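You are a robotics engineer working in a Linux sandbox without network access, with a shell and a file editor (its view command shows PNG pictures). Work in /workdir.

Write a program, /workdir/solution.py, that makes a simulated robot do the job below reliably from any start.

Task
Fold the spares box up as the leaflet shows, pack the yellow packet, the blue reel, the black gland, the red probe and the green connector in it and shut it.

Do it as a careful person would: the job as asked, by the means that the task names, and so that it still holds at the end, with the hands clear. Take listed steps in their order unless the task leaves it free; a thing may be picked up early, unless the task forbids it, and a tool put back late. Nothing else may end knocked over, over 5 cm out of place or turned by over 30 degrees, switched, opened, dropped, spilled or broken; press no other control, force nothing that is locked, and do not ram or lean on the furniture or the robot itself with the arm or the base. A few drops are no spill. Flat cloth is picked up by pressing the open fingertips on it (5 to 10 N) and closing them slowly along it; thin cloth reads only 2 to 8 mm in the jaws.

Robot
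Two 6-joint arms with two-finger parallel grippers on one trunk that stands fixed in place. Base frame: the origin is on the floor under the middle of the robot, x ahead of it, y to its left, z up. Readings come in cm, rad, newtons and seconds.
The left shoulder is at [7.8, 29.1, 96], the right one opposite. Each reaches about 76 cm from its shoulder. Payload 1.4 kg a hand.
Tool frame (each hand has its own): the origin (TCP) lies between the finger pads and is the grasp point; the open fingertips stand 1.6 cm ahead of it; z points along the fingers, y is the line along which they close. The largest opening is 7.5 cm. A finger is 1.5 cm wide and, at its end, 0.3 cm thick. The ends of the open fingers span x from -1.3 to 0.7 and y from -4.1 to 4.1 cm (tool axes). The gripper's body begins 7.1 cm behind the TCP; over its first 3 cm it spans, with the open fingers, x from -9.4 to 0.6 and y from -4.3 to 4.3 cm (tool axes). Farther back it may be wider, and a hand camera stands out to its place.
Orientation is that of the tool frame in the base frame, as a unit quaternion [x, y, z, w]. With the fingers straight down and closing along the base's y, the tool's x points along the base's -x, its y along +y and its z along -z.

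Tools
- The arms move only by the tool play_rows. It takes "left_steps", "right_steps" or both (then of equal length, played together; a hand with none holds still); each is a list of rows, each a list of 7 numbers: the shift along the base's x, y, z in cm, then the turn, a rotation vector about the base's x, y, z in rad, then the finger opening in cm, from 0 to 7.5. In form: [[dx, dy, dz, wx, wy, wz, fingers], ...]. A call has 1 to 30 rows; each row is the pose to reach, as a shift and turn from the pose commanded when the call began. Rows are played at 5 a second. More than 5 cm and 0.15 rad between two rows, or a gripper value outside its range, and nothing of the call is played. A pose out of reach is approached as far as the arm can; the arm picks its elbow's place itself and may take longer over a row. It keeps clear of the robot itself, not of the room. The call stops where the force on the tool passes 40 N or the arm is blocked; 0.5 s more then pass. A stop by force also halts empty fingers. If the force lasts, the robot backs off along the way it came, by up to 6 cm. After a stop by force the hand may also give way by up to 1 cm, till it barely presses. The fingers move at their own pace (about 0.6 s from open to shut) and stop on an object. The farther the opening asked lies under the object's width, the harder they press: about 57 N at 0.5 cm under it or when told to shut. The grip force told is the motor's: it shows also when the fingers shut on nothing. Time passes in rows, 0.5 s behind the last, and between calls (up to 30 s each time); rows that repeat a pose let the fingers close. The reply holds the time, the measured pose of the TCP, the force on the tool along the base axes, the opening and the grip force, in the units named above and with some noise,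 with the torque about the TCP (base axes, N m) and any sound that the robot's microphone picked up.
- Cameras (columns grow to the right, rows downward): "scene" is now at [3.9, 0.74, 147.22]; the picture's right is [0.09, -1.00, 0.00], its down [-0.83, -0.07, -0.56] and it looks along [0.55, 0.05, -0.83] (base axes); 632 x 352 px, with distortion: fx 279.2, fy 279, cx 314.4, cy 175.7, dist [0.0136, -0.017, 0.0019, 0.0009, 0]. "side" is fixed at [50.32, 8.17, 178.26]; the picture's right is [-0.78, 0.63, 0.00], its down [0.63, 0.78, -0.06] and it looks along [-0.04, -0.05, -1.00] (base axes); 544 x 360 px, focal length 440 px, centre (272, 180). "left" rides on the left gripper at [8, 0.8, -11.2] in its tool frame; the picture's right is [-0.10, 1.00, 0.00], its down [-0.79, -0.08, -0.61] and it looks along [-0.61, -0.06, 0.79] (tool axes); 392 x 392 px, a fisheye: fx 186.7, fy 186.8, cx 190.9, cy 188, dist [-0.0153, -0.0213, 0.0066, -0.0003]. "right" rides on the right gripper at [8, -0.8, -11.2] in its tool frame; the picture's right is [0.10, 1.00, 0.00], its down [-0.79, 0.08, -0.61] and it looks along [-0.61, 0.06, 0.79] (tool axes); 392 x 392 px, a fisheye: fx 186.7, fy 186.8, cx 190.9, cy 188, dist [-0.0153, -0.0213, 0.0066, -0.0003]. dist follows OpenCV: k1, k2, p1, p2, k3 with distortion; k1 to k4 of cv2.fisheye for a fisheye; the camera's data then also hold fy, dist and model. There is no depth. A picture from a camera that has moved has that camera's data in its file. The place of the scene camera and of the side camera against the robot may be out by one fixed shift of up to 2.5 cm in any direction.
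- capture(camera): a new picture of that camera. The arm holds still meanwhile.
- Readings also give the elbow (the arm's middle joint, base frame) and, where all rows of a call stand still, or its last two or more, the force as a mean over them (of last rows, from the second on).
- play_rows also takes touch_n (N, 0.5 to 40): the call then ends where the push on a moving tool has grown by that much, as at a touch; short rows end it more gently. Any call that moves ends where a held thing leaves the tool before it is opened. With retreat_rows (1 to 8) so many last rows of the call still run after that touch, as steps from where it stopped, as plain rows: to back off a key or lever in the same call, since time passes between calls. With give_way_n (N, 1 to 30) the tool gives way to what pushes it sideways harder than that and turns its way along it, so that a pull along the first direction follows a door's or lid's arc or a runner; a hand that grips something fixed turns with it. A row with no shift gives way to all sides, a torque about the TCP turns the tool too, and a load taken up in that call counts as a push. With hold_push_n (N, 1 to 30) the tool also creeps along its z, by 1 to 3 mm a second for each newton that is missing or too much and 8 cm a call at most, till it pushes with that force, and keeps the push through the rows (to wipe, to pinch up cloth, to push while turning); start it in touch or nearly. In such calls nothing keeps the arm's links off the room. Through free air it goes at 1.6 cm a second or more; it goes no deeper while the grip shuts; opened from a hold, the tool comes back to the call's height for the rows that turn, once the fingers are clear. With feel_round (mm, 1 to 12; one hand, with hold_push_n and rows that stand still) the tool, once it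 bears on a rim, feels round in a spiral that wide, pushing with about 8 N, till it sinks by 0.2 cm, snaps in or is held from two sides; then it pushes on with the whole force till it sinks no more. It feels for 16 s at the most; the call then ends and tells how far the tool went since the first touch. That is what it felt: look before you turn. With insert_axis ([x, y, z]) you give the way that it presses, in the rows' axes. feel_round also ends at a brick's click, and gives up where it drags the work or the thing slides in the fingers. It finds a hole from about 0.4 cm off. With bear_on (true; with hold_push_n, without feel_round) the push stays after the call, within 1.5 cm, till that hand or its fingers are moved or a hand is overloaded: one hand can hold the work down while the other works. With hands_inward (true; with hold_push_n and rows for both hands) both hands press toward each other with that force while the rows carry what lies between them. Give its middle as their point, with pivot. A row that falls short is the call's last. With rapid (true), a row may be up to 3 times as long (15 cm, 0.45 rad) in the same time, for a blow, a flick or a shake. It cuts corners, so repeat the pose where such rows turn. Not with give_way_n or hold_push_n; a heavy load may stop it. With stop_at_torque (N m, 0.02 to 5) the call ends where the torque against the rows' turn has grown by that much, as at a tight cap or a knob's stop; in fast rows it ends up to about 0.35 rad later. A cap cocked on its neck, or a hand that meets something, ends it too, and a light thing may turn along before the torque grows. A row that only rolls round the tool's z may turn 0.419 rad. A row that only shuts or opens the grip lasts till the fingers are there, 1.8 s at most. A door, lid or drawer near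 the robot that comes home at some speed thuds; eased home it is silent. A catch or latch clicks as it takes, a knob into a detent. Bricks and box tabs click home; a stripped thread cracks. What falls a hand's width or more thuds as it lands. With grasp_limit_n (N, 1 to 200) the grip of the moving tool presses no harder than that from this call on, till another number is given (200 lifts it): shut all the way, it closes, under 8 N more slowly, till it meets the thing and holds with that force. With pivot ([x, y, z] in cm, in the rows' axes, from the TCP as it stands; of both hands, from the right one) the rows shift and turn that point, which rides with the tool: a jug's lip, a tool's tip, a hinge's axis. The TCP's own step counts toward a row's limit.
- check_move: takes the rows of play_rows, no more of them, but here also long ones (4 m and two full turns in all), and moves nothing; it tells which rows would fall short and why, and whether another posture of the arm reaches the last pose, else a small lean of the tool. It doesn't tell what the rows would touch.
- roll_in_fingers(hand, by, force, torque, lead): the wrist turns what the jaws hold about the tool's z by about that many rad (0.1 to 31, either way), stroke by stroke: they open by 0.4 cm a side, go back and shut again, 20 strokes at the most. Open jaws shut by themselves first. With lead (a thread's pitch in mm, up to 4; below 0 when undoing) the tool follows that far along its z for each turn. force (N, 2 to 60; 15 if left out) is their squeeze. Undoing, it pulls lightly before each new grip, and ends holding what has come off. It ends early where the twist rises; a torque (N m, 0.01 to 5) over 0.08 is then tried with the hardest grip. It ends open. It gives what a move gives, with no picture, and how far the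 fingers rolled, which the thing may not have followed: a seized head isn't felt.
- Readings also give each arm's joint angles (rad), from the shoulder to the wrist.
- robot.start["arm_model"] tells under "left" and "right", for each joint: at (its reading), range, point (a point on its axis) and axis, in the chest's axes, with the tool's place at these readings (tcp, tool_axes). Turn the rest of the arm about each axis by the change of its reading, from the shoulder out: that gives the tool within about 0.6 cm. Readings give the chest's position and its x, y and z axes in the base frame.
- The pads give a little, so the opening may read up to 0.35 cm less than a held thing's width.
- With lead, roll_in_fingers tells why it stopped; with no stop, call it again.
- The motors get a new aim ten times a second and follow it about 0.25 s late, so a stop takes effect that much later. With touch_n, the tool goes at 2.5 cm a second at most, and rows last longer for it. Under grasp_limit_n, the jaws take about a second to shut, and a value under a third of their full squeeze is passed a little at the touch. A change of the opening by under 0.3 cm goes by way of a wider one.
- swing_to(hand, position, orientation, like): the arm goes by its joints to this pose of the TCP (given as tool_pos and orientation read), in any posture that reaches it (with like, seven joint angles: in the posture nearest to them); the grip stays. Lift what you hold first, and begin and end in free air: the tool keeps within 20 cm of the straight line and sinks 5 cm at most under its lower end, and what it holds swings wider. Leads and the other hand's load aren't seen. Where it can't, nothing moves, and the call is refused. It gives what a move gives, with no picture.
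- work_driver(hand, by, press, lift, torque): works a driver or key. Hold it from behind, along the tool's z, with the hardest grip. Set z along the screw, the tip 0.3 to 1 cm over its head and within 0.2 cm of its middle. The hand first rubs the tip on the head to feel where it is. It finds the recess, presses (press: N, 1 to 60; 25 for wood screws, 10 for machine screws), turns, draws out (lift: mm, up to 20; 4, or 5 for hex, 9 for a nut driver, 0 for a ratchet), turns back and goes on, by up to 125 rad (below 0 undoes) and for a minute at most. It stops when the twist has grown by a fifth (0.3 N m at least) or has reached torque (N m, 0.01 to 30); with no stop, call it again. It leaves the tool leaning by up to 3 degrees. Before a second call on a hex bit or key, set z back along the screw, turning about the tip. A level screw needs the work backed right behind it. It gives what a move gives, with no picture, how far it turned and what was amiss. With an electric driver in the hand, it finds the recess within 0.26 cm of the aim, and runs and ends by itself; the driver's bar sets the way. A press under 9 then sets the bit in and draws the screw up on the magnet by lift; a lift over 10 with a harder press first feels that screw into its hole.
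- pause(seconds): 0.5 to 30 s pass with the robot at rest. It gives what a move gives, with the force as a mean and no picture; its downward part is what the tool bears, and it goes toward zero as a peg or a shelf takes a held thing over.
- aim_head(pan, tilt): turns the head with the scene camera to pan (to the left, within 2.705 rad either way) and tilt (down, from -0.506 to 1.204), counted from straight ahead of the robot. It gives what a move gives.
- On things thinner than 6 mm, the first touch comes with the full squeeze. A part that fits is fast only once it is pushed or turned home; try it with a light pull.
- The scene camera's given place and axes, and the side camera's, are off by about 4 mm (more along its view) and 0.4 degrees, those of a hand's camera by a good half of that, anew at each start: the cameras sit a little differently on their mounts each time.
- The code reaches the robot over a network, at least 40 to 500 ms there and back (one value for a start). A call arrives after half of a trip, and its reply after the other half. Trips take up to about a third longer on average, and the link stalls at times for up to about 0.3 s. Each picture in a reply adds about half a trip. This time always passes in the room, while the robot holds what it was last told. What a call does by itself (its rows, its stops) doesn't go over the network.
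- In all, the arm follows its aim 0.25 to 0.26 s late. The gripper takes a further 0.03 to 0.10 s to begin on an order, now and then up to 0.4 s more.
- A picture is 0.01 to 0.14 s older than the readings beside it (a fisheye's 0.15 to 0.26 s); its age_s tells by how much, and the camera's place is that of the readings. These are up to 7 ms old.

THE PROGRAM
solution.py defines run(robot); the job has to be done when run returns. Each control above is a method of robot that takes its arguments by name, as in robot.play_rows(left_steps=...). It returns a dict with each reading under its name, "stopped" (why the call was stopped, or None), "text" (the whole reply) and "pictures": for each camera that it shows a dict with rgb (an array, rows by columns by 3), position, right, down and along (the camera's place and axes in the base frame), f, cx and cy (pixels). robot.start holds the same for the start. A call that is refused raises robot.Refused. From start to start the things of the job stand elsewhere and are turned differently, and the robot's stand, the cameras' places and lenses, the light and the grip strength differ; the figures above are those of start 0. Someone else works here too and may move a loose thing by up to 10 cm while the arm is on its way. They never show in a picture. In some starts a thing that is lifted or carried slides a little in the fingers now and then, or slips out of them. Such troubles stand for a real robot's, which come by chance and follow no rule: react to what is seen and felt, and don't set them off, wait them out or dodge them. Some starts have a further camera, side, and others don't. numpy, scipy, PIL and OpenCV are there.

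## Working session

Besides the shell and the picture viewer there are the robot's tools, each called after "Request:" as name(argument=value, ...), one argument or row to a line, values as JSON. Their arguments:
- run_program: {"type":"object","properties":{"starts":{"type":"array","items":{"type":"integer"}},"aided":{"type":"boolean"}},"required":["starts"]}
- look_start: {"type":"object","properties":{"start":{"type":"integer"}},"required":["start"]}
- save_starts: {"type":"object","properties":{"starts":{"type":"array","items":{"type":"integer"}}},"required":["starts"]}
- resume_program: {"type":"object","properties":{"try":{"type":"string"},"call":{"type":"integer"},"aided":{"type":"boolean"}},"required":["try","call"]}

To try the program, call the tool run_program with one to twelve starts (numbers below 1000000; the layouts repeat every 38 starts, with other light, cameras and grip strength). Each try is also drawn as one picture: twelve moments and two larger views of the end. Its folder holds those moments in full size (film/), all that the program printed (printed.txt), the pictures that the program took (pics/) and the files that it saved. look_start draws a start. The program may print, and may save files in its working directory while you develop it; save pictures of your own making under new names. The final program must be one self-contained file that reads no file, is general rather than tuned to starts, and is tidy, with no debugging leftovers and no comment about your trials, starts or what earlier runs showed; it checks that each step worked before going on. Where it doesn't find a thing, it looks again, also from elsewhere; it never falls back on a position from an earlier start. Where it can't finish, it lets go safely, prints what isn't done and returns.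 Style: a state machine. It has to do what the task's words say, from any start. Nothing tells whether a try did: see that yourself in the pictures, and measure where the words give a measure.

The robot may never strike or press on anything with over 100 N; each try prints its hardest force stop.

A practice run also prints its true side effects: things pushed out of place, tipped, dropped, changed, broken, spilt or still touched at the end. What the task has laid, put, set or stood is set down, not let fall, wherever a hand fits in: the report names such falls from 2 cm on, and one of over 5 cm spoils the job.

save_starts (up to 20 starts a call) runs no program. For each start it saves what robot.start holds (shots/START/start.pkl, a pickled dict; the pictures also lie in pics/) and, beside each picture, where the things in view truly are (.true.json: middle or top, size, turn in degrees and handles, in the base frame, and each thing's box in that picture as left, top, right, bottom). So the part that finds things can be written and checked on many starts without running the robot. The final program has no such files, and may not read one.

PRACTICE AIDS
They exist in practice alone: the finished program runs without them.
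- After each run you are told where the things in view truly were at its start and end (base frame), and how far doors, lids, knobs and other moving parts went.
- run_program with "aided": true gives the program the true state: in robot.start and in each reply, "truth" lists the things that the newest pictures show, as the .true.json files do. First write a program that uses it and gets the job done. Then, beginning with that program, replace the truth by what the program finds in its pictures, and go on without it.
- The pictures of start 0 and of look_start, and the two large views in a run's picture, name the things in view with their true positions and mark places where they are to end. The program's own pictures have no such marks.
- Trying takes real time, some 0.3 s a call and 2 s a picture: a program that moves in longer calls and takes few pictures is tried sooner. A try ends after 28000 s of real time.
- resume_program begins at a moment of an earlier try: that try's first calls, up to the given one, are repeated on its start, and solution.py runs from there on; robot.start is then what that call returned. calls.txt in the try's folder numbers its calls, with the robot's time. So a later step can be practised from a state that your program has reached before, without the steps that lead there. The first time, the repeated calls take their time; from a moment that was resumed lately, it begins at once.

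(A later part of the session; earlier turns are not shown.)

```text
truly, at the start (base frame, cm): spares box middle [48.1, -3.0, 72.1], turned -169.0 degrees; yellow packet middle [51.2, 31.9, 73.0], turned 78.0 degrees; spares box inside top [48.1, -3.1, 72.3], turned -169.0 degrees; blue reel middle [40.8, 26.0, 72.9], turned -54.0 degrees; black gland middle [59.1, 17.4, 73.1], turned 92.0 degrees; red probe middle [37.5, -40.7, 73.0], turned 103.0 degrees; green connector middle [41.6, -33.5, 73.0], turned -44.0 degrees; spares box right back ear middle [38.5, -14.7, 72.1], turned to 0.0 degrees (shut 90.0, open 0.0); spares box right lid wing middle [41.3, -23.9, 72.1], turned to 0.0 degrees (shut 90.0, open 0.0); spares box right side middle [36.6, -5.2, 72.1], turned to 0.0 degrees (shut 90.0, open 0.0); spares box back wall middle [49.9, -12.5, 72.1], turned to -0.0 degrees (shut 90.0, open 0.0); spares box lid middle [51.7, -21.6, 72.1], turned to -0.0 degrees (shut 90.0, open 0.0); spares box right front ear middle [34.7, 4.3, 72.1], turned to -0.0 degrees (shut 90.0, open 0.0); spares box lid flap middle [53.4, -30.1, 72.1], turned to 0.0 degrees (shut 90.0, open 0.0); spares box front wall middle [46.2, 6.6, 72.1], turned to -0.0 degrees (shut 90.0, open 0.0); spares box left back ear middle [61.4, -10.2, 72.1], turned to 0.0 degrees (shut 90.0, open 0.0)
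truly, at the end (base frame, cm): spares box middle [40.4, -1.3, 72.1], turned 178.0 degrees; yellow packet middle [51.3, 30.0, 73.0], turned 1.0 degrees; spares box inside top [40.4, -1.5, 72.3], turned 178.0 degrees; blue reel middle [36.8, 31.7, 72.9], turned -49.0 degrees; black gland middle [59.1, 17.4, 73.1], turned 92.0 degrees; red probe middle [37.5, -40.7, 73.0], turned 103.0 degrees; green connector middle [48.5, -40.3, 73.0], turned -13.0 degrees; spares box lid flap middle [39.6, -29.0, 72.2], turned to 0.1 degrees (shut 90.0, open 0.0); surge arrester socket middle [42.0, -63.5, 74.3], turned -83.0 degrees; spares box right lid wing middle [29.2, -20.2, 72.2], turned to 0.2 degrees (shut 90.0, open 0.0); spares box lid middle [39.8, -20.3, 72.2], turned to -0.0 degrees (shut 90.0, open 0.0); black plug-in fuse middle [40.0, -71.0, 73.1], turned -86.0 degrees
truly, parts that move: spares box right back ear turns from 90 (shut) to 0 (open) degrees: 0 at the start, -28.9 to 172 on the way, 89.1 at the end; spares box right lid wing turns from 90 (shut) to 0 (open) degrees: 0 at the start, 0 to 0.3 on the way, 0.2 at the end; spares box right side turns from 90 (shut) to 0 (open) degrees: 0 at the start, 0 to 148.6 on the way, 88.3 at the end; spares box back wall turns from 90 (shut) to 0 (open) degrees: -0 at the start, -0.5 to 3.1 on the way, 0 at the end; spares box lid turns from 90 (shut) to 0 (open) degrees: -0 at the start, -0.2 to 0.1 on the way, -0 at the end; spares box right front ear turns from 90 (shut) to 0 (open) degrees: -0 at the start, -28.5 to 172 on the way, 89.6 at the end; spares box lid flap turns from 90 (shut) to 0 (open) degrees: 0 at the start, 0 to 0.2 on the way, 0.1 at the end; spares box front wall turns from 90 (shut) to 0 (open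) degrees: -0 at the start, -0.7 to 90.9 on the way, 52.3 at the end

start 10: the program ran to its end; ended at 1826 s after 836 calls; force stops 0; side effects: none; picture: runs/064_start10/film.png
truly, at the start (base frame, cm): spares box middle [49.7, 1.1, 72.1], turned -155.0 degrees; yellow packet middle [55.4, 31.4, 73.0], turned 113.0 degrees; spares box inside top [49.8, 1.0, 72.3], turned -155.0 degrees; blue reel middle [62.5, 20.9, 72.9], turned 142.0 degrees; black gland middle [42.0, 27.3, 73.1], turned 150.0 degrees; red probe middle [40.1, -31.4, 73.0], turned 120.0 degrees; green connector middle [62.7, -38.2, 73.0], turned 79.0 degrees; spares box right back ear middle [43.3, -12.6, 72.1], turned to 0.0 degrees (shut 90.0, open 0.0); spares box right side middle [39.1, -3.8, 72.1], turned to 0.0 degrees (shut 90.0, open 0.0); spares box right lid wing middle [48.3, -20.8, 72.1], turned to 0.0 degrees (shut 90.0, open 0.0); spares box right front ear middle [35.0, 5.0, 72.1], turned to -0.0 degrees (shut 90.0, open 0.0); spares box back wall middle [53.9, -7.7, 72.1], turned to -0.0 degrees (shut 90.0, open 0.0); spares box lid middle [57.8, -16.0, 72.1], turned to -0.0 degrees (shut 90.0, open 0.0); spares box front wall middle [45.6, 9.9, 72.1], turned to -0.0 degrees (shut 90.0, open 0.0); spares box wall top middle [44.4, 12.6, 72.1], turned to -0.0 degrees (shut 90.0, open 0.0); spares box lid flap middle [61.5, -23.9, 72.1], turned to 0.0 degrees (shut 90.0, open 0.0)
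truly, at the end (base frame, cm): spares box middle [40.4, 0.3, 72.1], turned 179.0 degrees; yellow packet middle [44.2, 2.8, 73.3], turned -179.0 degrees; spares box inside top [40.4, 0.1, 72.3], turned 179.0 degrees; blue reel middle [43.4, -3.1, 73.2], turned 50.0 degrees; black gland middle [36.5, -3.4, 73.4], turned 94.0 degrees; red probe middle [37.0, 3.3, 73.3], turned 89.0 degrees; green connector middle [36.8, 0.2, 73.3], turned -2.0 degrees; spares box wall top middle [40.5, 7.1, 77.3], turned to 81.9 degrees (shut 90.0, open 0.0); spares box right front ear middle [34.3, 7.3, 74.7], turned to 89.6 degrees (shut 90.0, open 0.0); spares box front wall middle [40.6, 7.5, 74.7], turned to 89.5 degrees (shut 90.0, open 0.0); spares box inner wall middle [40.5, 6.8, 74.8], turned to 97.2 degrees (shut 90.0, open 0.0); spares box lid flap middle [40.5, 6.3, 75.0], turned to 87.2 degrees (shut 90.0, open 0.0); spares box left front ear middle [46.8, 7.0, 74.7], turned to 89.6 degrees (shut 90.0, open 0.0); spares box lid middle [40.4, -0.4, 77.2], turned to 92.6 degrees (shut 90.0, open 0.0); spares box right lid wing middle [32.1, 0.1, 75.3], turned to 101.3 degrees (shut 90.0, open 0.0); spares box right side middle [31.2, 0.5, 74.7], turned to 89.7 degrees (shut 90.0, open 0.0)
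truly, parts that move: spares box right back ear turns from 90 (shut) to 0 (open) degrees: 0 at the start, -34.1 to 172 on the way, 92.3 at the end; spares box right side turns from 90 (shut) to 0 (open) degrees: 0 at the start, 0 to 150 on the way, 89.7 at the end; spares box right lid wing turns from 90 (shut) to 0 (open) degrees: 0 at the start, 0 to 170.4 on the way, 101.3 at the end; spares box right front ear turns from 90 (shut) to 0 (open) degrees: -0 at the start, -33.7 to 171.9 on the way, 89.6 at the end; spares box back wall turns from 90 (shut) to 0 (open) degrees: -0 at the start, -0.4 to 90.6 on the way, 87.8 at the end; spares box lid turns from 90 (shut) to 0 (open) degrees: -0 at the start, -0.2 to 92.6 on the way, 92.6 at the end; spares box front wall turns from 90 (shut) to 0 (open) degrees: -0 at the start, -0.2 to 90.5 on the way, 89.5 at the end; spares box wall top turns from 90 (shut) to 0 (open) degrees: -0 at the start, -0.1 to 97.4 on the way, 81.9 at the end

start 11: the program ran to its end; ended at 1612 s after 759 calls; force stops 0; side effects: none; picture: runs/064_start11/film.png
truly, at the start (base frame, cm): spares box middle [47.8, 9.5, 72.1], turned -145.0 degrees; yellow packet middle [65.7, 25.7, 73.0], turned -156.0 degrees; spares box inside top [47.9, 9.4, 72.3], turned -145.0 degrees; blue reel middle [56.4, 36.4, 72.9], turned 160.0 degrees; black gland middle [64.4, 39.1, 73.1], turned 117.0 degrees; red probe middle [43.7, -29.1, 73.0], turned 112.0 degrees; green connector middle [64.4, -27.8, 73.0], turned -144.0 degrees; surge arrester socket middle [42.0, -48.5, 74.3], turned -83.0 degrees; black plug-in fuse middle [40.0, -56.0, 73.1], turned -86.0 degrees; red plug-in fuse middle [40.0, -62.0, 73.1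], turned -98.0 degrees; black fuse holder middle [55.0, -50.5, 75.1], turned -94.0 degrees; red fuse holder middle [55.0, -56.5, 75.1], turned -85.0 degrees; spares box inner wall middle [38.9, 22.1, 72.1], turned to -0.0 degrees (shut 90.0, open 0.0); spares box right lid wing middle [50.2, -12.3, 72.1], turned to 0.0 degrees (shut 90.0, open 0.0); spares box wall top middle [40.5, 19.8, 72.1], turned to -0.0 degrees (shut 90.0, open 0.0)
truly, at the end (base frame, cm): spares box middle [39.6, 0.5, 72.1], turned -177.0 degrees; yellow packet middle [43.2, 3.1, 73.3], turned -177.0 degrees; spares box inside top [39.6, 0.3, 72.3], turned -177.0 degrees; blue reel middle [42.7, -2.7, 73.2], turned 74.0 degrees; black gland middle [36.3, -3.2, 73.4], turned 96.0 degrees; red probe middle [35.8, 3.4, 73.3], turned 92.0 degrees; green connector middle [36.1, 0.0, 73.3], turned -177.0 degrees; spares box wall top middle [39.2, 7.3, 77.3], turned to 80.6 degrees (shut 90.0, open 0.0); spares box right front ear middle [33.0, 6.9, 74.7], turned to 89.6 degrees (shut 90.0, open 0.0); spares box front wall middle [39.2, 7.6, 74.7], turned to 89.5 degrees (shut 90.0, open 0.0); spares box inner wall middle [39.2, 6.9, 74.8], turned to 98.5 degrees (shut 90.0, open 0.0); spares box lid flap middle [39.3, 6.5, 75.0], turned to 87.1 degrees (shut 90.0, open 0.0); spares box left front ear middle [45.4, 7.6, 74.7], turned to 89.6 degrees (shut 90.0, open 0.0); surge arrester socket middle [42.0, -48.5, 74.3], turned -83.0 degrees; spares box lid middle [39.6, -0.2, 77.2], turned to 92.7 degrees (shut 90.0, open 0.0); spares box right lid wing middle [31.4, -0.4, 75.3], turned to 102.4 degrees (shut 90.0, open 0.0)
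truly, parts that move: spares box inner wall turns from 90 (shut) to 0 (open) degrees: -0 at the start, -1.5 to 113.6 on the way, 98.5 at the end; spares box right lid wing turns from 90 (shut) to 0 (open) degrees: 0 at the start, 0 to 172 on the way, 102.4 at the end; spares box wall top turns from 90 (shut) to 0 (open) degrees: -0 at the start, -0.2 to 98.2 on the way, 80.6 at the end; spares box front wall turns from 90 (shut) to 0 (open) degrees: -0 at the start, -0.2 to 90.6 on the way, 89.5 at the end; spares box left front ear turns from 90 (shut) to 0 (open) degrees: -0 at the start, -23.8 to 172 on the way, 89.6 at the end; spares box right front ear turns from 90 (shut) to 0 (open) degrees: -0 at the start, -35.6 to 172 on the way, 89.6 at the end; spares box left side turns from 90 (shut) to 0 (open) degrees: 0 at the start, 0 to 146.6 on the way, 88.7 at the end; spares box right side turns from 90 (shut) to 0 (open) degrees: 0 at the start, 0 to 150.4 on the way, 89.1 at the end

start 16: the program ran to its end; ended at 1911 s after 941 calls; force stops 0; side effects: none; picture: runs/064_start16/film.png
truly, at the start (base frame, cm): spares box middle [46.2, -10.8, 72.1], turned 170.0 degrees; yellow packet middle [36.5, 21.9, 73.0], turned -141.0 degrees; spares box inside top [46.1, -11.0, 72.3], turned 170.0 degrees; blue reel middle [51.8, 19.7, 72.9], turned -176.0 degrees; black gland middle [58.6, 22.4, 73.1], turned 3.0 degrees; red probe middle [56.0, -41.7, 73.0], turned 170.0 degrees; green connector middle [42.5, -54.4, 73.0], turned -51.0 degrees; spares box right front ear middle [36.4, 0.9, 72.1], turned to -0.0 degrees (shut 90.0, open 0.0); spares box right side middle [34.6, -8.7, 72.1], turned to 0.0 degrees (shut 90.0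, open 0.0); spares box inner wall middle [48.9, 4.4, 72.1], turned to -0.0 degrees (shut 90.0, open 0.0); spares box wall top middle [48.4, 1.6, 72.1], turned to -0.0 degrees (shut 90.0, open 0.0); spares box front wall middle [47.9, -1.2, 72.1], turned to -0.0 degrees (shut 90.0, open 0.0); spares box right back ear middle [32.9, -18.2, 72.1], turned to 0.0 degrees (shut 90.0, open 0.0); spares box right lid wing middle [32.3, -27.8, 72.1], turned to 0.0 degrees (shut 90.0, open 0.0); spares box back wall middle [44.4, -20.4, 72.1], turned to -0.0 degrees (shut 90.0, open 0.0); spares box lid middle [42.8, -29.4, 72.1], turned to -0.0 degrees (shut 90.0, open 0.0)
truly, at the end (base frame, cm): spares box middle [41.5, 1.5, 72.1], turned -179.0 degrees; yellow packet middle [37.0, -46.4, 73.0], turned 151.0 degrees; spares box inside top [41.5, 1.3, 72.3], turned -179.0 degrees; blue reel middle [52.2, 25.3, 72.9], turned 178.0 degrees; black gland middle [56.5, 18.9, 73.1], turned -47.0 degrees; red probe middle [50.1, -48.5, 73.0], turned 169.0 degrees; green connector middle [42.5, -54.4, 73.0], turned -51.0 degrees; spares box lid flap middle [41.8, -26.2, 72.2], turned to 0.1 degrees (shut 90.0, open 0.0); spares box right lid wing middle [31.1, -17.8, 72.2], turned to 0.1 degrees (shut 90.0, open 0.0); surge arrester socket middle [42.0, -68.5, 74.3], turned -83.0 degrees; spares box lid middle [41.7, -17.4, 72.2], turned to -0.1 degrees (shut 90.0, open 0.0); spares box wall top middle [41.3, 11.8, 76.5], turned to 33.8 degrees (shut 90.0, open 0.0)
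truly, parts that move: spares box right front ear turns from 90 (shut) to 0 (open) degrees: -0 at the start, -31.2 to 172 on the way, 88.8 at the end; spares box right side turns from 90 (shut) to 0 (open) degrees: 0 at the start, 0 to 149.3 on the way, 89 at the end; spares box inner wall turns from 90 (shut) to 0 (open) degrees: -0 at the start, -0.7 to 132.8 on the way, 73.5 at the end; spares box wall top turns from 90 (shut) to 0 (open) degrees: -0 at the start, -0.1 to 60.1 on the way, 33.8 at the end; spares box front wall turns from 90 (shut) to 0 (open) degrees: -0 at the start, -0.2 to 90.6 on the way, 52.3 at the end; spares box right back ear turns from 90 (shut) to 0 (open) degrees: 0 at the start, -31.6 to 168.7 on the way, 91.5 at the end; spares box right lid wing turns from 90 (shut) to 0 (open) degrees: 0 at the start, 0 to 0.3 on the way, 0.1 at the end; spares box back wall turns from 90 (shut) to 0 (open) degrees: -0 at the start, -0.5 to 3.6 on the way, 0 at the end

start 17: the program ran to its end; ended at 1871 s after 781 calls; force stops 1, the hardest at 40 N; side effects: none; picture: runs/064_start17/film.png
truly, at the start (base frame, cm): spares box middle [43.7, -1.8, 72.1], turned 158.0 degrees; yellow packet middle [53.5, 30.9, 73.0], turned -80.0 degrees; spares box inside top [43.6, -2.0, 72.3], turned 158.0 degrees; blue reel middle [57.1, 18.4, 72.9], turned 142.0 degrees; black gland middle [36.9, 21.3, 73.1], turned -148.0 degrees; red probe middle [49.5, -34.9, 73.0], turned -29.0 degrees; green connector middle [56.8, -33.1, 73.0], turned 98.0 degrees; surge arrester socket middle [37.0, -63.5, 74.3], turned -83.0 degrees; spares box lid flap middle [33.5, -27.6, 72.1], turned to 0.0 degrees (shut 90.0, open 0.0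); black plug-in fuse middle [35.0, -71.0, 73.1], turned -86.0 degrees; black fuse holder middle [50.0, -65.5, 75.1], turned -94.0 degrees; spares box lid middle [36.7, -19.4, 72.1], turned to -0.0 degrees (shut 90.0, open 0.0); spares box left lid wing middle [46.5, -23.6, 72.1], turned to 0.0 degrees (shut 90.0, open 0.0); spares box right lid wing middle [26.7, -15.8, 72.1], turned to 0.0 degrees (shut 90.0, open 0.0); red plug-in fuse middle [35.0, -77.0, 73.1], turned -98.0 degrees; red fuse holder middle [50.0, -71.5, 75.1], turned -85.0 degrees
truly, at the end (base frame, cm): spares box middle [40.1, 1.1, 72.1], turned -179.0 degrees; yellow packet middle [44.0, 3.9, 73.3], turned 179.0 degrees; spares box inside top [40.1, 0.9, 72.3], turned -179.0 degrees; blue reel middle [43.1, -1.6, 73.2], turned 52.0 degrees; black gland middle [36.2, -2.1, 73.4], turned -88.0 degrees; red probe middle [36.8, 4.5, 73.3], turned -88.0 degrees; green connector middle [36.8, 1.2, 73.3], turned -178.0 degrees; spares box wall top middle [40.0, 8.0, 77.3], turned to 87.9 degrees (shut 90.0, open 0.0); spares box right front ear middle [33.8, 7.9, 74.7], turned to 89.6 degrees (shut 90.0, open 0.0); spares box front wall middle [40.0, 8.3, 74.7], turned to 89.4 degrees (shut 90.0, open 0.0); spares box inner wall middle [40.0, 7.6, 74.8], turned to 91.3 degrees (shut 90.0, open 0.0); spares box lid flap middle [40.1, 7.1, 75.1], turned to 87.3 degrees (shut 90.0, open 0.0); spares box left front ear middle [46.3, 8.0, 74.7], turned to 89.6 degrees (shut 90.0, open 0.0); spares box lid middle [40.1, 0.4, 77.2], turned to 92.4 degrees (shut 90.0, open 0.0); spares box right lid wing middle [31.8, 0.6, 75.4], turned to 102.5 degrees (shut 90.0, open 0.0); spares box right side middle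 [31.0, 1.0, 74.7], turned to 89.7 degrees (shut 90.0, open 0.0)
truly, parts that move: spares box lid flap turns from 90 (shut) to 0 (open) degrees: 0 at the start, 0 to 122.3 on the way, 87.3 at the end; spares box lid turns from 90 (shut) to 0 (open) degrees: -0 at the start, -0.3 to 92.4 on the way, 92.4 at the end; spares box left lid wing turns from 90 (shut) to 0 (open) degrees: 0 at the start, 0 to 172 on the way, 102.8 at the end; spares box right lid wing turns from 90 (shut) to 0 (open) degrees: 0 at the start, 0 to 172 on the way, 102.5 at the end; spares box right front ear turns from 90 (shut) to 0 (open) degrees: -0 at the start, -25.5 to 172 on the way, 89.6 at the end; spares box right side turns from 90 (shut) to 0 (open) degrees: 0 at the start, 0 to 147.2 on the way, 89.7 at the end; spares box front wall turns from 90 (shut) to 0 (open) degrees: -0 at the start, -0.2 to 90.5 on the way, 89.4 at the end; spares box wall top turns from 90 (shut) to 0 (open) degrees: -0 at the start, -0.1 to 98.3 on the way, 87.9 at the end

start 23: the program ran to its end; ended at 1849 s after 761 calls; force stops 0; side effects: none; picture: runs/064_start23/film.png
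truly, at the start (base frame, cm): spares box middle [44.6, 3.8, 72.1], turned -150.0 degrees; yellow packet middle [37.3, 29.8, 73.0], turned 163.0 degrees; spares box inside top [44.7, 3.7, 72.3], turned -150.0 degrees; blue reel middle [60.5, 33.5, 72.9], turned -14.0 degrees; black gland middle [37.2, 38.4, 73.1], turned 0.0 degrees; red probe middle [51.2, -29.2, 73.0], turned 73.0 degrees; green connector middle [63.4, -34.8, 73.0], turned -104.0 degrees; spares box inner wall middle [37.0, 17.3, 72.1], turned to -0.0 degrees (shut 90.0, open 0.0); spares box wall top middle [38.4, 14.8, 72.1], turned to -0.0 degrees (shut 90.0, open 0.0); spares box front wall middle [39.8, 12.3, 72.1], turned to -0.0 degrees (shut 90.0, open 0.0); spares box right back ear middle [39.2, -10.4, 72.1], turned to 0.0 degrees (shut 90.0, open 0.0); spares box left front ear middle [50.0, 18.1, 72.1], turned to -0.0 degrees (shut 90.0, open 0.0); spares box right side middle [34.4, -2.0, 72.1], turned to 0.0 degrees (shut 90.0, open 0.0); spares box right lid wing middle [44.8, -18.2, 72.1], turned to 0.0 degrees (shut 90.0, open 0.0); spares box right front ear middle [29.6, 6.5, 72.1], turned to -0.0 degrees (shut 90.0, open 0.0); spares box back wall middle [49.4, -4.6, 72.1], turned to -0.0 degrees (shut 90.0, open 0.0)
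truly, at the end (base frame, cm): spares box middle [39.9, 0.0, 72.1], turned -177.0 degrees; yellow packet middle [44.2, 2.9, 73.3], turned -178.0 degrees; spares box inside top [39.9, -0.1, 72.3], turned -177.0 degrees; blue reel middle [43.1, -2.8, 73.2], turned -103.0 degrees; black gland middle [36.3, -3.6, 73.4], turned -86.0 degrees; red probe middle [36.3, 2.9, 73.3], turned 92.0 degrees; green connector middle [36.3, -0.4, 73.3], turned -178.0 degrees; spares box wall top middle [39.6, 6.9, 77.3], turned to 81.9 degrees (shut 90.0, open 0.0); spares box right front ear middle [33.4, 6.6, 74.7], turned to 89.6 degrees (shut 90.0, open 0.0); spares box front wall middle [39.6, 7.2, 74.7], turned to 89.5 degrees (shut 90.0, open 0.0); spares box inner wall middle [39.6, 6.5, 74.8], turned to 97.2 degrees (shut 90.0, open 0.0); spares box lid flap middle [39.7, 6.1, 75.0], turned to 86.9 degrees (shut 90.0, open 0.0); spares box left front ear middle [45.9, 7.2, 74.7], turned to 89.6 degrees (shut 90.0, open 0.0); spares box lid middle [40.0, -0.6, 77.2], turned to 92.9 degrees (shut 90.0, open 0.0); spares box right lid wing middle [31.7, -0.7, 75.3], turned to 102.5 degrees (shut 90.0, open 0.0); spares box right side middle [30.8, -0.4, 74.7], turned to 89.7 degrees (shut 90.0, open 0.0)
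truly, parts that move: spares box inner wall turns from 90 (shut) to 0 (open) degrees: -0 at the start, -1.2 to 109.3 on the way, 97.2 at the end; spares box wall top turns from 90 (shut) to 0 (open) degrees: -0 at the start, -0.1 to 97 on the way, 81.9 at the end; spares box front wall turns from 90 (shut) to 0 (open) degrees: -0 at the start, -0.2 to 90.5 on the way, 89.5 at the end; spares box right back ear turns from 90 (shut) to 0 (open) degrees: 0 at the start, -41.1 to 172 on the way, 92.5 at the end; spares box left front ear turns from 90 (shut) to 0 (open) degrees: -0 at the start, -18.7 to 171 on the way, 89.6 at the end; spares box right side turns from 90 (shut) to 0 (open) degrees: 0 at the start, 0 to 151.9 on the way, 89.7 at the end; spares box right lid wing turns from 90 (shut) to 0 (open) degrees: 0 at the start, 0 to 172 on the way, 102.5 at the end; spares box right front ear turns from 90 (shut) to 0 (open) degrees: -0 at the start, -40.7 to 172 on the way, 89.6 at the end

start 24: the program ran to its end; ended at 1656 s after 782 calls; force stops 0; side effects: none; picture: runs/064_start24/film.png
truly, at the start (base frame, cm): spares box middle [44.0, -2.8, 72.1], turned 176.0 degrees; yellow packet middle [46.5, 20.7, 73.0], turned -57.0 degrees; spares box inside top [44.0, -2.9, 72.3], turned 176.0 degrees; blue reel middle [34.3, 24.7, 72.9], turned -100.0 degrees; black gland middle [32.9, 15.9, 73.1], turned 14.0 degrees; red probe middle [26.0, -43.6, 73.0], turned -118.0 degrees; green connector middle [50.0, -40.3, 73.0], turned 62.0 degrees; spares box right front ear middle [33.1, 7.9, 72.1], turned to -0.0 degrees (shut 90.0, open 0.0); spares box right side middle [32.3, -1.9, 72.1], turned to 0.0 degrees (shut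 90.0, open 0.0); spares box right back ear middle [31.6, -11.5, 72.1], turned to 0.0 degrees (shut 90.0, open 0.0); spares box front wall middle [44.8, 6.9, 72.1], turned to -0.0 degrees (shut 90.0, open 0.0); spares box wall top middle [45.0, 9.8, 72.1], turned to -0.0 degrees (shut 90.0, open 0.0); spares box right lid wing middle [32.0, -21.1, 72.1], turned to 0.0 degrees (shut 90.0, open 0.0); spares box inner wall middle [45.2, 12.7, 72.1], turned to -0.0 degrees (shut 90.0, open 0.0); spares box back wall middle [43.3, -12.4, 72.1], turned to -0.0 degrees (shut 90.0, open 0.0); spares box lid middle [42.6, -21.6, 72.1], turned to -0.0 degrees (shut 90.0, open 0.0)
truly, at the end (base frame, cm): spares box middle [40.7, 1.2, 72.1], turned -178.0 degrees; yellow packet middle [44.7, 4.0, 73.3], turned 1.0 degrees; spares box inside top [40.7, 1.0, 72.3], turned -178.0 degrees; blue reel middle [43.8, -2.0, 73.2], turned 169.0 degrees; red probe middle [37.8, 4.3, 73.3], turned -88.0 degrees; green connector middle [37.1, 1.0, 73.3], turned 2.0 degrees; spares box wall top middle [40.4, 8.0, 77.3], turned to 81.4 degrees (shut 90.0, open 0.0); spares box front wall middle [40.4, 8.4, 74.7], turned to 89.5 degrees (shut 90.0, open 0.0); spares box inner wall middle [40.4, 7.7, 74.8], turned to 97.7 degrees (shut 90.0, open 0.0); spares box lid flap middle [40.4, 7.2, 75.2], turned to 87.4 degrees (shut 90.0, open 0.0); spares box left front ear middle [46.6, 8.3, 74.7], turned to 89.6 degrees (shut 90.0, open 0.0); spares box lid middle [40.7, 0.5, 77.3], turned to 92.3 degrees (shut 90.0, open 0.0); spares box right lid wing middle [32.4, 0.5, 75.4], turned to 102.4 degrees (shut 90.0, open 0.0); spares box right side middle [31.5, 0.9, 74.7], turned to 89.8 degrees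 (shut 90.0, open 0.0); spares box right back ear middle [34.6, -5.9, 74.7], turned to 89.8 degrees (shut 90.0, open 0.0); spares box back wall middle [41.0, -6.1, 74.7], turned to 87.6 degrees (shut 90.0, open 0.0)
truly, parts that move: spares box right front ear turns from 90 (shut) to 0 (open) degrees: -0 at the start, -32.8 to 172 on the way, 89.6 at the end; spares box right side turns from 90 (shut) to 0 (open) degrees: 0 at the start, 0 to 149.7 on the way, 89.8 at the end; spares box right back ear turns from 90 (shut) to 0 (open) degrees: 0 at the start, -33.2 to 172 on the way, 89.8 at the end; spares box front wall turns from 90 (shut) to 0 (open) degrees: -0 at the start, -0.2 to 90.6 on the way, 89.5 at the end; spares box wall top turns from 90 (shut) to 0 (open) degrees: -0 at the start, -0.1 to 98 on the way, 81.4 at the end; spares box right lid wing turns from 90 (shut) to 0 (open) degrees: 0 at the start, 0 to 172 on the way, 102.4 at the end; spares box inner wall turns from 90 (shut) to 0 (open) degrees: -0 at the start, -1.5 to 112.3 on the way, 97.7 at the end; spares box back wall turns from 90 (shut) to 0 (open) degrees: -0 at the start, -0.2 to 90.5 on the way, 87.6 at the end

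start 25: the program ran to its end; ended at 1645 s after 798 calls; force stops 0; side effects: none; picture: runs/064_start25/film.png
truly, at the start (base frame, cm): spares box middle [38.1, 1.7, 72.1], turned 155.0 degrees; yellow packet middle [32.9, 26.7, 73.0], turned 179.0 degrees; spares box inside top [38.1, 1.6, 72.3], turned 155.0 degrees; blue reel middle [49.8, 30.9, 72.9], turned 122.0 degrees; black gland middle [57.7, -6.3, 73.1], turned 160.0 degrees; red probe middle [51.0, -37.4, 73.0], turned -7.0 degrees; green connector middle [39.3, -29.5, 73.0], turned 51.0 degrees; spares box left lid wing middle [39.8, -20.2, 72.1], turned to 0.0 degrees (shut 90.0, open 0.0); spares box lid middle [30.2, -15.5, 72.1], turned to 0.0 degrees (shut 90.0, open 0.0); spares box lid flap middle [26.6, -23.4, 72.1], turned to 0.0 degrees (shut 90.0, open 0.0); spares box right front ear middle [31.6, 15.5, 72.1], turned to -0.0 degrees (shut 90.0, open 0.0); spares box back wall middle [34.1, -7.1, 72.1], turned to -0.0 degrees (shut 90.0, open 0.0); spares box right side middle [27.5, 6.6, 72.1], turned to 0.0 degrees (shut 90.0, open 0.0); spares box left back ear middle [44.7, -11.9, 72.1], turned to 0.0 degrees (shut 90.0, open 0.0); spares box front wall middle [42.2, 10.6, 72.1], turned to -0.0 degrees (shut 90.0, open 0.0); spares box wall top middle [43.4, 13.2, 72.1], turned to -0.0 degrees (shut 90.0, open 0.0)
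truly, at the end (base frame, cm): spares box middle [40.2, 0.3, 72.1], turned 179.0 degrees; yellow packet middle [44.3, 2.9, 73.3], turned 179.0 degrees; spares box inside top [40.2, 0.2, 72.3], turned 179.0 degrees; blue reel middle [43.3, -2.3, 73.2], turned 32.0 degrees; black gland middle [36.5, -2.9, 73.4], turned 90.0 degrees; green connector middle [36.4, 0.4, 73.3], turned -1.0 degrees; spares box wall top middle [40.3, 7.2, 77.3], turned to 80.6 degrees (shut 90.0, open 0.0); spares box right front ear middle [34.1, 7.3, 74.7], turned to 89.6 degrees (shut 90.0, open 0.0); spares box front wall middle [40.3, 7.5, 74.7], turned to 89.5 degrees (shut 90.0, open 0.0); spares box inner wall middle [40.3, 6.8, 74.8], turned to 98.5 degrees (shut 90.0, open 0.0); spares box lid flap middle [40.3, 6.4, 75.1], turned to 87.1 degrees (shut 90.0, open 0.0); spares box left front ear middle [46.6, 7.1, 74.7], turned to 89.6 degrees (shut 90.0, open 0.0); spares box lid middle [40.2, -0.4, 77.2], turned to 92.7 degrees (shut 90.0, open 0.0); spares box right lid wing middle [31.9, 0.0, 75.3], turned to 102.4 degrees (shut 90.0, open 0.0); spares box right side middle [31.1, 0.4, 74.7], turned to 89.7 degrees (shut 90.0, open 0.0); spares box right back ear middle [33.9, -6.4, 74.7], turned to 89.5 degrees (shut 90.0, open 0.0)
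truly, parts that move: spares box left lid wing turns from 90 (shut) to 0 (open) degrees: 0 at the start, 0 to 172 on the way, 102.7 at the end; spares box lid turns from 90 (shut) to 0 (open) degrees: 0 at the start, -0.3 to 92.7 on the way, 92.7 at the end; spares box lid flap turns from 90 (shut) to 0 (open) degrees: 0 at the start, 0 to 124.4 on the way, 87.1 at the end; spares box right front ear turns from 90 (shut) to 0 (open) degrees: -0 at the start, -30.9 to 172 on the way, 89.6 at the end; spares box back wall turns from 90 (shut) to 0 (open) degrees: -0 at the start, -0.3 to 90.6 on the way, 87.6 at the end; spares box right side turns from 90 (shut) to 0 (open) degrees: 0 at the start, 0 to 149.2 on the way, 89.7 at the end; spares box left back ear turns from 90 (shut) to 0 (open) degrees: 0 at the start, -17 to 172 on the way, 93.5 at the end; spares box front wall turns from 90 (shut) to 0 (open) degrees: -0 at the start, -0.2 to 90.5 on the way, 89.5 at the end

start 26: the program ran to its end; ended at 1676 s after 741 calls; force stops 0; side effects: none; picture: runs/064_start26/film.png
truly, at the start (base frame, cm): spares box middle [35.8, 6.0, 72.1], turned 176.0 degrees; yellow packet middle [42.2, 29.3, 73.0], turned 75.0 degrees; spares box inside top [35.8, 5.9, 72.3], turned 176.0 degrees; blue reel middle [52.6, 25.9, 72.9], turned -140.0 degrees; black gland middle [36.5, 40.8, 73.1], turned 116.0 degrees; red probe middle [49.6, -24.9, 73.0], turned 46.0 degrees; green connector middle [36.6, -39.8, 73.0], turned 40.0 degrees; spares box lid middle [34.6, -12.9, 72.1], turned to -0.0 degrees (shut 90.0, open 0.0); spares box back wall middle [35.2, -3.7, 72.1], turned to -0.0 degrees (shut 90.0, open 0.0); spares box right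 lid wing middle [23.9, -12.4, 72.1], turned to 0.0 degrees (shut 90.0, open 0.0); spares box right back ear middle [23.5, -2.8, 72.1], turned to 0.0 degrees (shut 90.0, open 0.0); spares box lid flap middle [34.0, -21.6, 72.1], turned to 0.0 degrees (shut 90.0, open 0.0); spares box left lid wing middle [45.1, -13.9, 72.1], turned to 0.0 degrees (shut 90.0, open 0.0); spares box left back ear middle [46.9, -4.4, 72.1], turned to 0.0 degrees (shut 90.0, open 0.0); spares box right side middle [24.1, 6.8, 72.1], turned to 0.0 degrees (shut 90.0, open 0.0); spares box left side middle [47.5, 5.2, 72.1], turned to 0.0 degrees (shut 90.0, open 0.0)
truly, at the end (base frame, cm): spares box middle [39.7, 0.5, 72.1], turned -179.0 degrees; yellow packet middle [43.4, 3.1, 73.3], turned -178.0 degrees; spares box inside top [39.7, 0.3, 72.3], turned -179.0 degrees; blue reel middle [42.8, -2.3, 73.2], turned 133.0 degrees; black gland middle [36.2, -3.1, 73.4], turned 92.0 degrees; red probe middle [36.2, 3.4, 73.3], turned 91.0 degrees; green connector middle [36.1, 0.2, 73.3], turned 2.0 degrees; spares box wall top middle [39.5, 7.3, 77.3], turned to 81.5 degrees (shut 90.0, open 0.0); spares box right front ear middle [33.3, 7.1, 74.7], turned to 89.6 degrees (shut 90.0, open 0.0); spares box front wall middle [39.5, 7.6, 74.7], turned to 89.5 degrees (shut 90.0, open 0.0); spares box inner wall middle [39.6, 6.9, 74.8], turned to 97.6 degrees (shut 90.0, open 0.0); spares box lid flap middle [39.6, 6.5, 75.1], turned to 87.3 degrees (shut 90.0, open 0.0); spares box left front ear middle [45.8, 7.4, 74.7], turned to 89.6 degrees (shut 90.0, open 0.0); spares box lid middle [39.7, -0.2, 77.2], turned to 92.5 degrees (shut 90.0, open 0.0); spares box right lid wing middle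 [31.4, -0.2, 75.3], turned to 102.5 degrees (shut 90.0, open 0.0); spares box right side middle [30.6, 0.2, 74.7], turned to 90.2 degrees (shut 90.0, open 0.0)
truly, parts that move: spares box lid turns from 90 (shut) to 0 (open) degrees: -0 at the start, -0.3 to 92.5 on the way, 92.5 at the end; spares box back wall turns from 90 (shut) to 0 (open) degrees: -0 at the start, -0.1 to 90.6 on the way, 87.7 at the end; spares box right lid wing turns from 90 (shut) to 0 (open) degrees: 0 at the start, 0 to 172 on the way, 102.5 at the end; spares box right back ear turns from 90 (shut) to 0 (open) degrees: 0 at the start, -41.7 to 172 on the way, 90.4 at the end; spares box lid flap turns from 90 (shut) to 0 (open) degrees: 0 at the start, 0 to 122.8 on the way, 87.3 at the end; spares box left lid wing turns from 90 (shut) to 0 (open) degrees: 0 at the start, 0 to 172 on the way, 102.8 at the end; spares box left back ear turns from 90 (shut) to 0 (open) degrees: 0 at the start, -20.5 to 171.6 on the way, 91.9 at the end; spares box right side turns from 90 (shut) to 0 (open) degrees: 0 at the start, 0 to 152 on the way, 90.2 at the end
```

```bash
cd /workdir; cat > fr.sh <<'E'
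#!/bin/sh
# fr.sh RUN starts : front wall lines
r=$1; shift
for s in "$@"; do echo "== $s"; grep -v '^$' runs/${r}_start$s/printed.txt | awk '/^roll_front/{f=1} /^pinch_up/{f=0} f' | grep -E 'rolled|down|squeezed|relaxed|pressed|eased|click|STOP|press_wall|look|strad' | sed -E 's/ LS=([0-9]+)\?? RS=([0-9]+)\?? LFE=([0-9]+)\?? RFE=([0-9]+)\?? .*t[0-9]+ / s\1,\2 e\3,\4 /; s/\[[-0-9., ]+\] \[[-0-9., ]+\]$//; s/  +/ /g; s/ \(.* hand\): the / /' | cut -c1-90; done
E
chmod +x fr.sh; ./fr.sh 064 6 16 | head -90
```

```text
== 6
 rolled [ 4.4 -5.5 2.5] FW=89 WT=17 IW=115 s85,87 e94,92 gap 4.16 f1 
 down 0 8 [ 4.4 -5.5 1.8] FW=90 WT=19 IW=121 s85,87 e94,91 gap 3.78 f1 
 STOP 482 row 3 held thing left the tool; the commanded pose i 
 STOP 484 row 2 held thing left the tool; the commanded pose i 
 STOP 486 row 2 held thing left the tool; the commanded pose i 
 STOP 488 row 2 held thing left the tool; the commanded pose i 
 STOP 490 row 2 held thing left the tool; the commanded pose i 
 squeezed [ 4.1 -6.4 1.7] FW=91 WT=57 IW=122 s88,88 e94,90 gap 0.79 f57 
 relaxed 0.05 [ 3.8 -6.3 1.6] FW=90 WT=56 IW=121 s88,88 e94,90 gap 0.96 f7 
 eased [ 4. -6.4 1.1] FW=90 WT=59 IW=120 s88,88 e94,90 gap 0.95 f5 
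 squeezed [ 4. -6.3 1.5] FW=91 WT=57 IW=122 s88,88 e94,90 gap 0.80 f58 
 relaxed 0.12 [ 3.8 -6.3 1.4] FW=91 WT=57 IW=122 s88,88 e94,90 gap 0.90 f18 
 eased [ 3.9 -6.4 1.1] FW=90 WT=60 IW=120 s88,88 e94,90 gap 0.92 f7 
 squeezed [ 4.1 -6.3 1.3] FW=91 WT=57 IW=122 s88,88 e94,90 gap 0.83 f58 
 relaxed 0.02 [ 3.9 -6.3 1.3] FW=90 WT=56 IW=121 s88,88 e94,90 gap 1.00 f7 
 eased [ 4.1 -6.4 0.9] FW=90 WT=60 IW=120 s88,88 e94,90 gap 0.95 f5 
 squeezed [ 3.8 -6.3 1.6] FW=91 WT=57 IW=122 s88,88 e94,90 gap 0.83 f58 
 relaxed 0.08 [ 3.7 -6.3 1.5] FW=90 WT=57 IW=121 s88,88 e94,90 gap 0.96 f7 
 eased [ 3.8 -6.4 1. ] FW=90 WT=60 IW=120 s88,88 e94,90 gap 0.96 f4 
 look 1048s FW=50/52 WT=52/33 IW=56/76 @40.4,0.3,182 
 rolled [ 4.8 -5.5 3.6] FW=84 WT=13 IW=107 s92,88 e87,89 gap 4.20 f17 
 down 4 17.5 [ 4.8 -5.1 2.7] FW=91 WT=23 IW=105 s92,88 e87,97 gap 4.07 f9 
 STOP 552 row 5 held thing left the tool; the commanded pose i 
 squeezed [ 4.4 -6.8 1.3] FW=91 WT=57 IW=122 s88,88 e87,90 gap 0.84 f58 
 relaxed 0.05 [ 4. -6.7 1.3] FW=90 WT=56 IW=121 s88,88 e87,90 gap 1.01 f6 
 eased [ 4.3 -6.8 0.8] FW=90 WT=59 IW=120 s88,88 e87,90 gap 0.98 f3 
 squeezed [ 4.3 -6.7 1.2] FW=91 WT=57 IW=122 s88,88 e87,90 gap 0.80 f55 
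 relaxed 0.12 [ 4.1 -6.7 1.2] FW=90 WT=55 IW=122 s88,88 e87,90 gap 1.04 f9 
 STOP 568 row 8 held thing left the tool; the commanded pose i 
 STOP 570 row 1 held thing left the tool; the commanded pose i 
 STOP 572 row 6 held thing left the tool; the commanded pose i 
 STOP 574 row 8 held thing left the tool; the commanded pose i 
 eased [ 4.2 -6.6 0.6] FW=90 WT=60 IW=119 s88,88 e87,90 gap 0.93 f4 
 squeezed [ 4.3 -6.5 1.4] FW=91 WT=57 IW=122 s88,88 e87,90 gap 0.79 f58 
 relaxed 0.02 [ 4.2 -6.5 1.3] FW=90 WT=58 IW=121 s88,88 e87,90 gap 0.85 f28 
 eased [ 4.3 -6.5 1.2] FW=90 WT=59 IW=120 s88,88 e87,90 gap 0.85 f28 
 squeezed [ 4.3 -6.5 1.4] FW=91 WT=57 IW=122 s88,88 e87,90 gap 0.84 f55 
 relaxed 0.08 [ 4. -6.5 1.3] FW=90 WT=58 IW=121 s88,88 e87,90 gap 0.88 f20 
 eased [ 4.2 -6.5 0.8] FW=90 WT=59 IW=120 s88,88 e87,90 gap 0.94 f5 
 look 1160s FW=50/52 WT=56/34 IW=54/76 @40.8,-0.1,181 
 rolled [ 4.8 -5.5 3.7] FW=84 WT=13 IW=105 s92,88 e87,90 gap 4.20 f23 
 down -5 17.5 [ 4.8 -5.6 2.8] FW=91 WT=24 IW=103 s92,88 e87,98 gap 4.05 f6 
 squeezed [ 4.4 -6.8 1.5] FW=91 WT=57 IW=122 s88,89 e87,90 gap 0.81 f58 
 relaxed 0.05 [ 4.1 -6.7 1.4] FW=90 WT=57 IW=121 s88,89 e87,90 gap 0.96 f7 
 eased [ 4.3 -6.8 0.9] FW=90 WT=60 IW=120 s88,89 e87,90 gap 0.91 f5 
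 squeezed [ 4.2 -6.8 1.3] FW=91 WT=57 IW=122 s88,88 e87,90 gap 0.82 f58 
 relaxed 0.12 [ 4. -6.7 1.2] FW=90 WT=56 IW=121 s88,88 e87,90 gap 1.06 f6 
 eased [ 4.4 -6.8 0.5] FW=90 WT=58 IW=120 s88,88 e87,90 gap 1.03 f4 
 squeezed [ 4.2 -6.8 1.2] FW=91 WT=57 IW=122 s88,88 e87,90 gap 0.82 f54 
 relaxed 0.02 [ 4.1 -6.8 1.1] FW=90 WT=58 IW=121 s88,88 e87,90 gap 0.91 f8 
 eased [ 4.2 -6.8 1. ] FW=90 WT=60 IW=119 s88,88 e87,90 gap 0.89 f7 
 squeezed [ 4.3 -6.8 1.2] FW=91 WT=57 IW=122 s88,88 e87,90 gap 0.80 f49 
 relaxed 0.08 [ 4. -6.7 1.3] FW=91 WT=58 IW=122 s88,88 e87,90 gap 0.88 f15 
 eased [ 4.2 -6.8 1. ] FW=90 WT=60 IW=120 s88,88 e87,90 gap 0.91 f6 
 look 1249s FW=52/52 WT=48/33 IW=59/76 @40.9,-0.1,181 
 rolled [ 4.6 -5.4 3.8] FW=84 WT=15 IW=101 s92,88 e88,90 gap 4.17 f17 
 down -5 17.5 [ 4.4 -5.6 3.1] FW=90 WT=15 IW=108 s92,88 e88,90 gap 4.06 f12 
 squeezed [ 4.1 -6.7 2.6] FW=91 WT=57 IW=122 s90,89 e88,90 gap 0.80 f46 
 relaxed 0.05 [ 3.6 -6.6 2. ] FW=90 WT=55 IW=122 s90,89 e90,90 gap 0.99 f9 
 eased [ 3.8 -6.7 1. ] FW=90 WT=59 IW=120 s90,89 e90,90 gap 0.96 f5 
 squeezed [ 4.1 -6.7 1.3] FW=91 WT=57 IW=122 s88,88 e90,90 gap 0.82 f58 
 relaxed 0.12 [ 4. -6.7 1.3] FW=90 WT=57 IW=121 s88,88 e90,90 gap 0.99 f8 
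 STOP 697 row 4 held thing left the tool; the commanded pose i 
 eased [ 4.2 -6.8 0.8] FW=90 WT=60 IW=120 s88,88 e90,90 gap 0.92 f4 
 squeezed [ 4.2 -6.7 1.3] FW=91 WT=57 IW=122 s88,88 e90,90 gap 0.83 f54 
 relaxed 0.02 [ 4. -6.7 1.3] FW=90 WT=57 IW=121 s88,88 e90,90 gap 0.98 f7 
 eased [ 4.2 -6.7 0.8] FW=90 WT=60 IW=120 s88,88 e90,90 gap 0.96 f4 
 squeezed [ 4.2 -6.7 1.3] FW=91 WT=57 IW=122 s88,88 e90,90 gap 0.83 f52 
 relaxed 0.08 [ 4.1 -6.6 1.3] FW=90 WT=57 IW=121 s88,88 e90,90 gap 1.00 f6 
 eased [ 4.3 -6.7 0.8] FW=90 WT=59 IW=120 s88,88 e90,90 gap 0.95 f3 
 look 1346s FW=50/52 WT=48/33 IW=59/76 @41.0,-0.2,181 
 rolled [ 4.7 -5.4 3.7] FW=86 WT=13 IW=103 s92,88 e88,90 gap 4.16 f16 
 down -5 17.5 [ 4.6 -5.6 2.8] FW=91 WT=24 IW=103 s92,88 e88,98 gap 4.02 f6 
 STOP 747 row 3 held thing left the tool; the commanded pose i 
 squeezed [ 4.3 -6.4 1.3] FW=90 WT=58 IW=122 s89,89 e88,90 gap 0.81 f58 
 relaxed 0.05 [ 4.3 -6.4 1.3] FW=90 WT=57 IW=121 s89,89 e88,90 gap 0.94 f8 
 eased [ 4.4 -6.5 1. ] FW=90 WT=60 IW=120 s89,89 e88,90 gap 0.89 f5 
 squeezed [ 4.4 -6.4 1.4] FW=91 WT=57 IW=122 s89,89 e88,90 gap 0.84 f58 
 relaxed 0.12 [ 4.2 -6.4 1.4] FW=90 WT=57 IW=121 s89,89 e88,90 gap 0.99 f7 
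 eased [ 4.4 -6.5 0.8] FW=90 WT=59 IW=120 s89,89 e88,90 gap 0.93 f4 
 squeezed [ 4.2 -6.4 1.3] FW=91 WT=57 IW=122 s89,89 e88,90 gap 0.85 f58 
 relaxed 0.02 [ 4.1 -6.4 1.2] FW=91 WT=56 IW=123 s88,89 e88,90 gap 0.84 f58 
 eased [ 4.6 -6.5 0.4] FW=90 WT=58 IW=120 s88,89 e88,90 gap 1.00 f6 
 squeezed [ 4.4 -6.5 1.3] FW=91 WT=57 IW=122 s88,89 e88,90 gap 0.83 f58 
 relaxed 0.08 [ 4.3 -6.4 1.2] FW=90 WT=57 IW=121 s88,89 e88,90 gap 0.97 f6 
 eased [ 4.5 -6.5 0.7] FW=90 WT=60 IW=120 s88,89 e88,90 gap 0.92 f4 
 look 1440s FW=50/52 WT=50/33 IW=59/76 @41.4,-0.6,180 
 rolled [ 4.8 -5.5 3.6] FW=85 WT=17 IW=103 s92,88 e87,89 gap 4.16 f12 
 down 4 17.5 [ 4.8 -5.1 2.6] FW=91 WT=26 IW=103 s92,88 e87,97 gap 4.09 f8 
```

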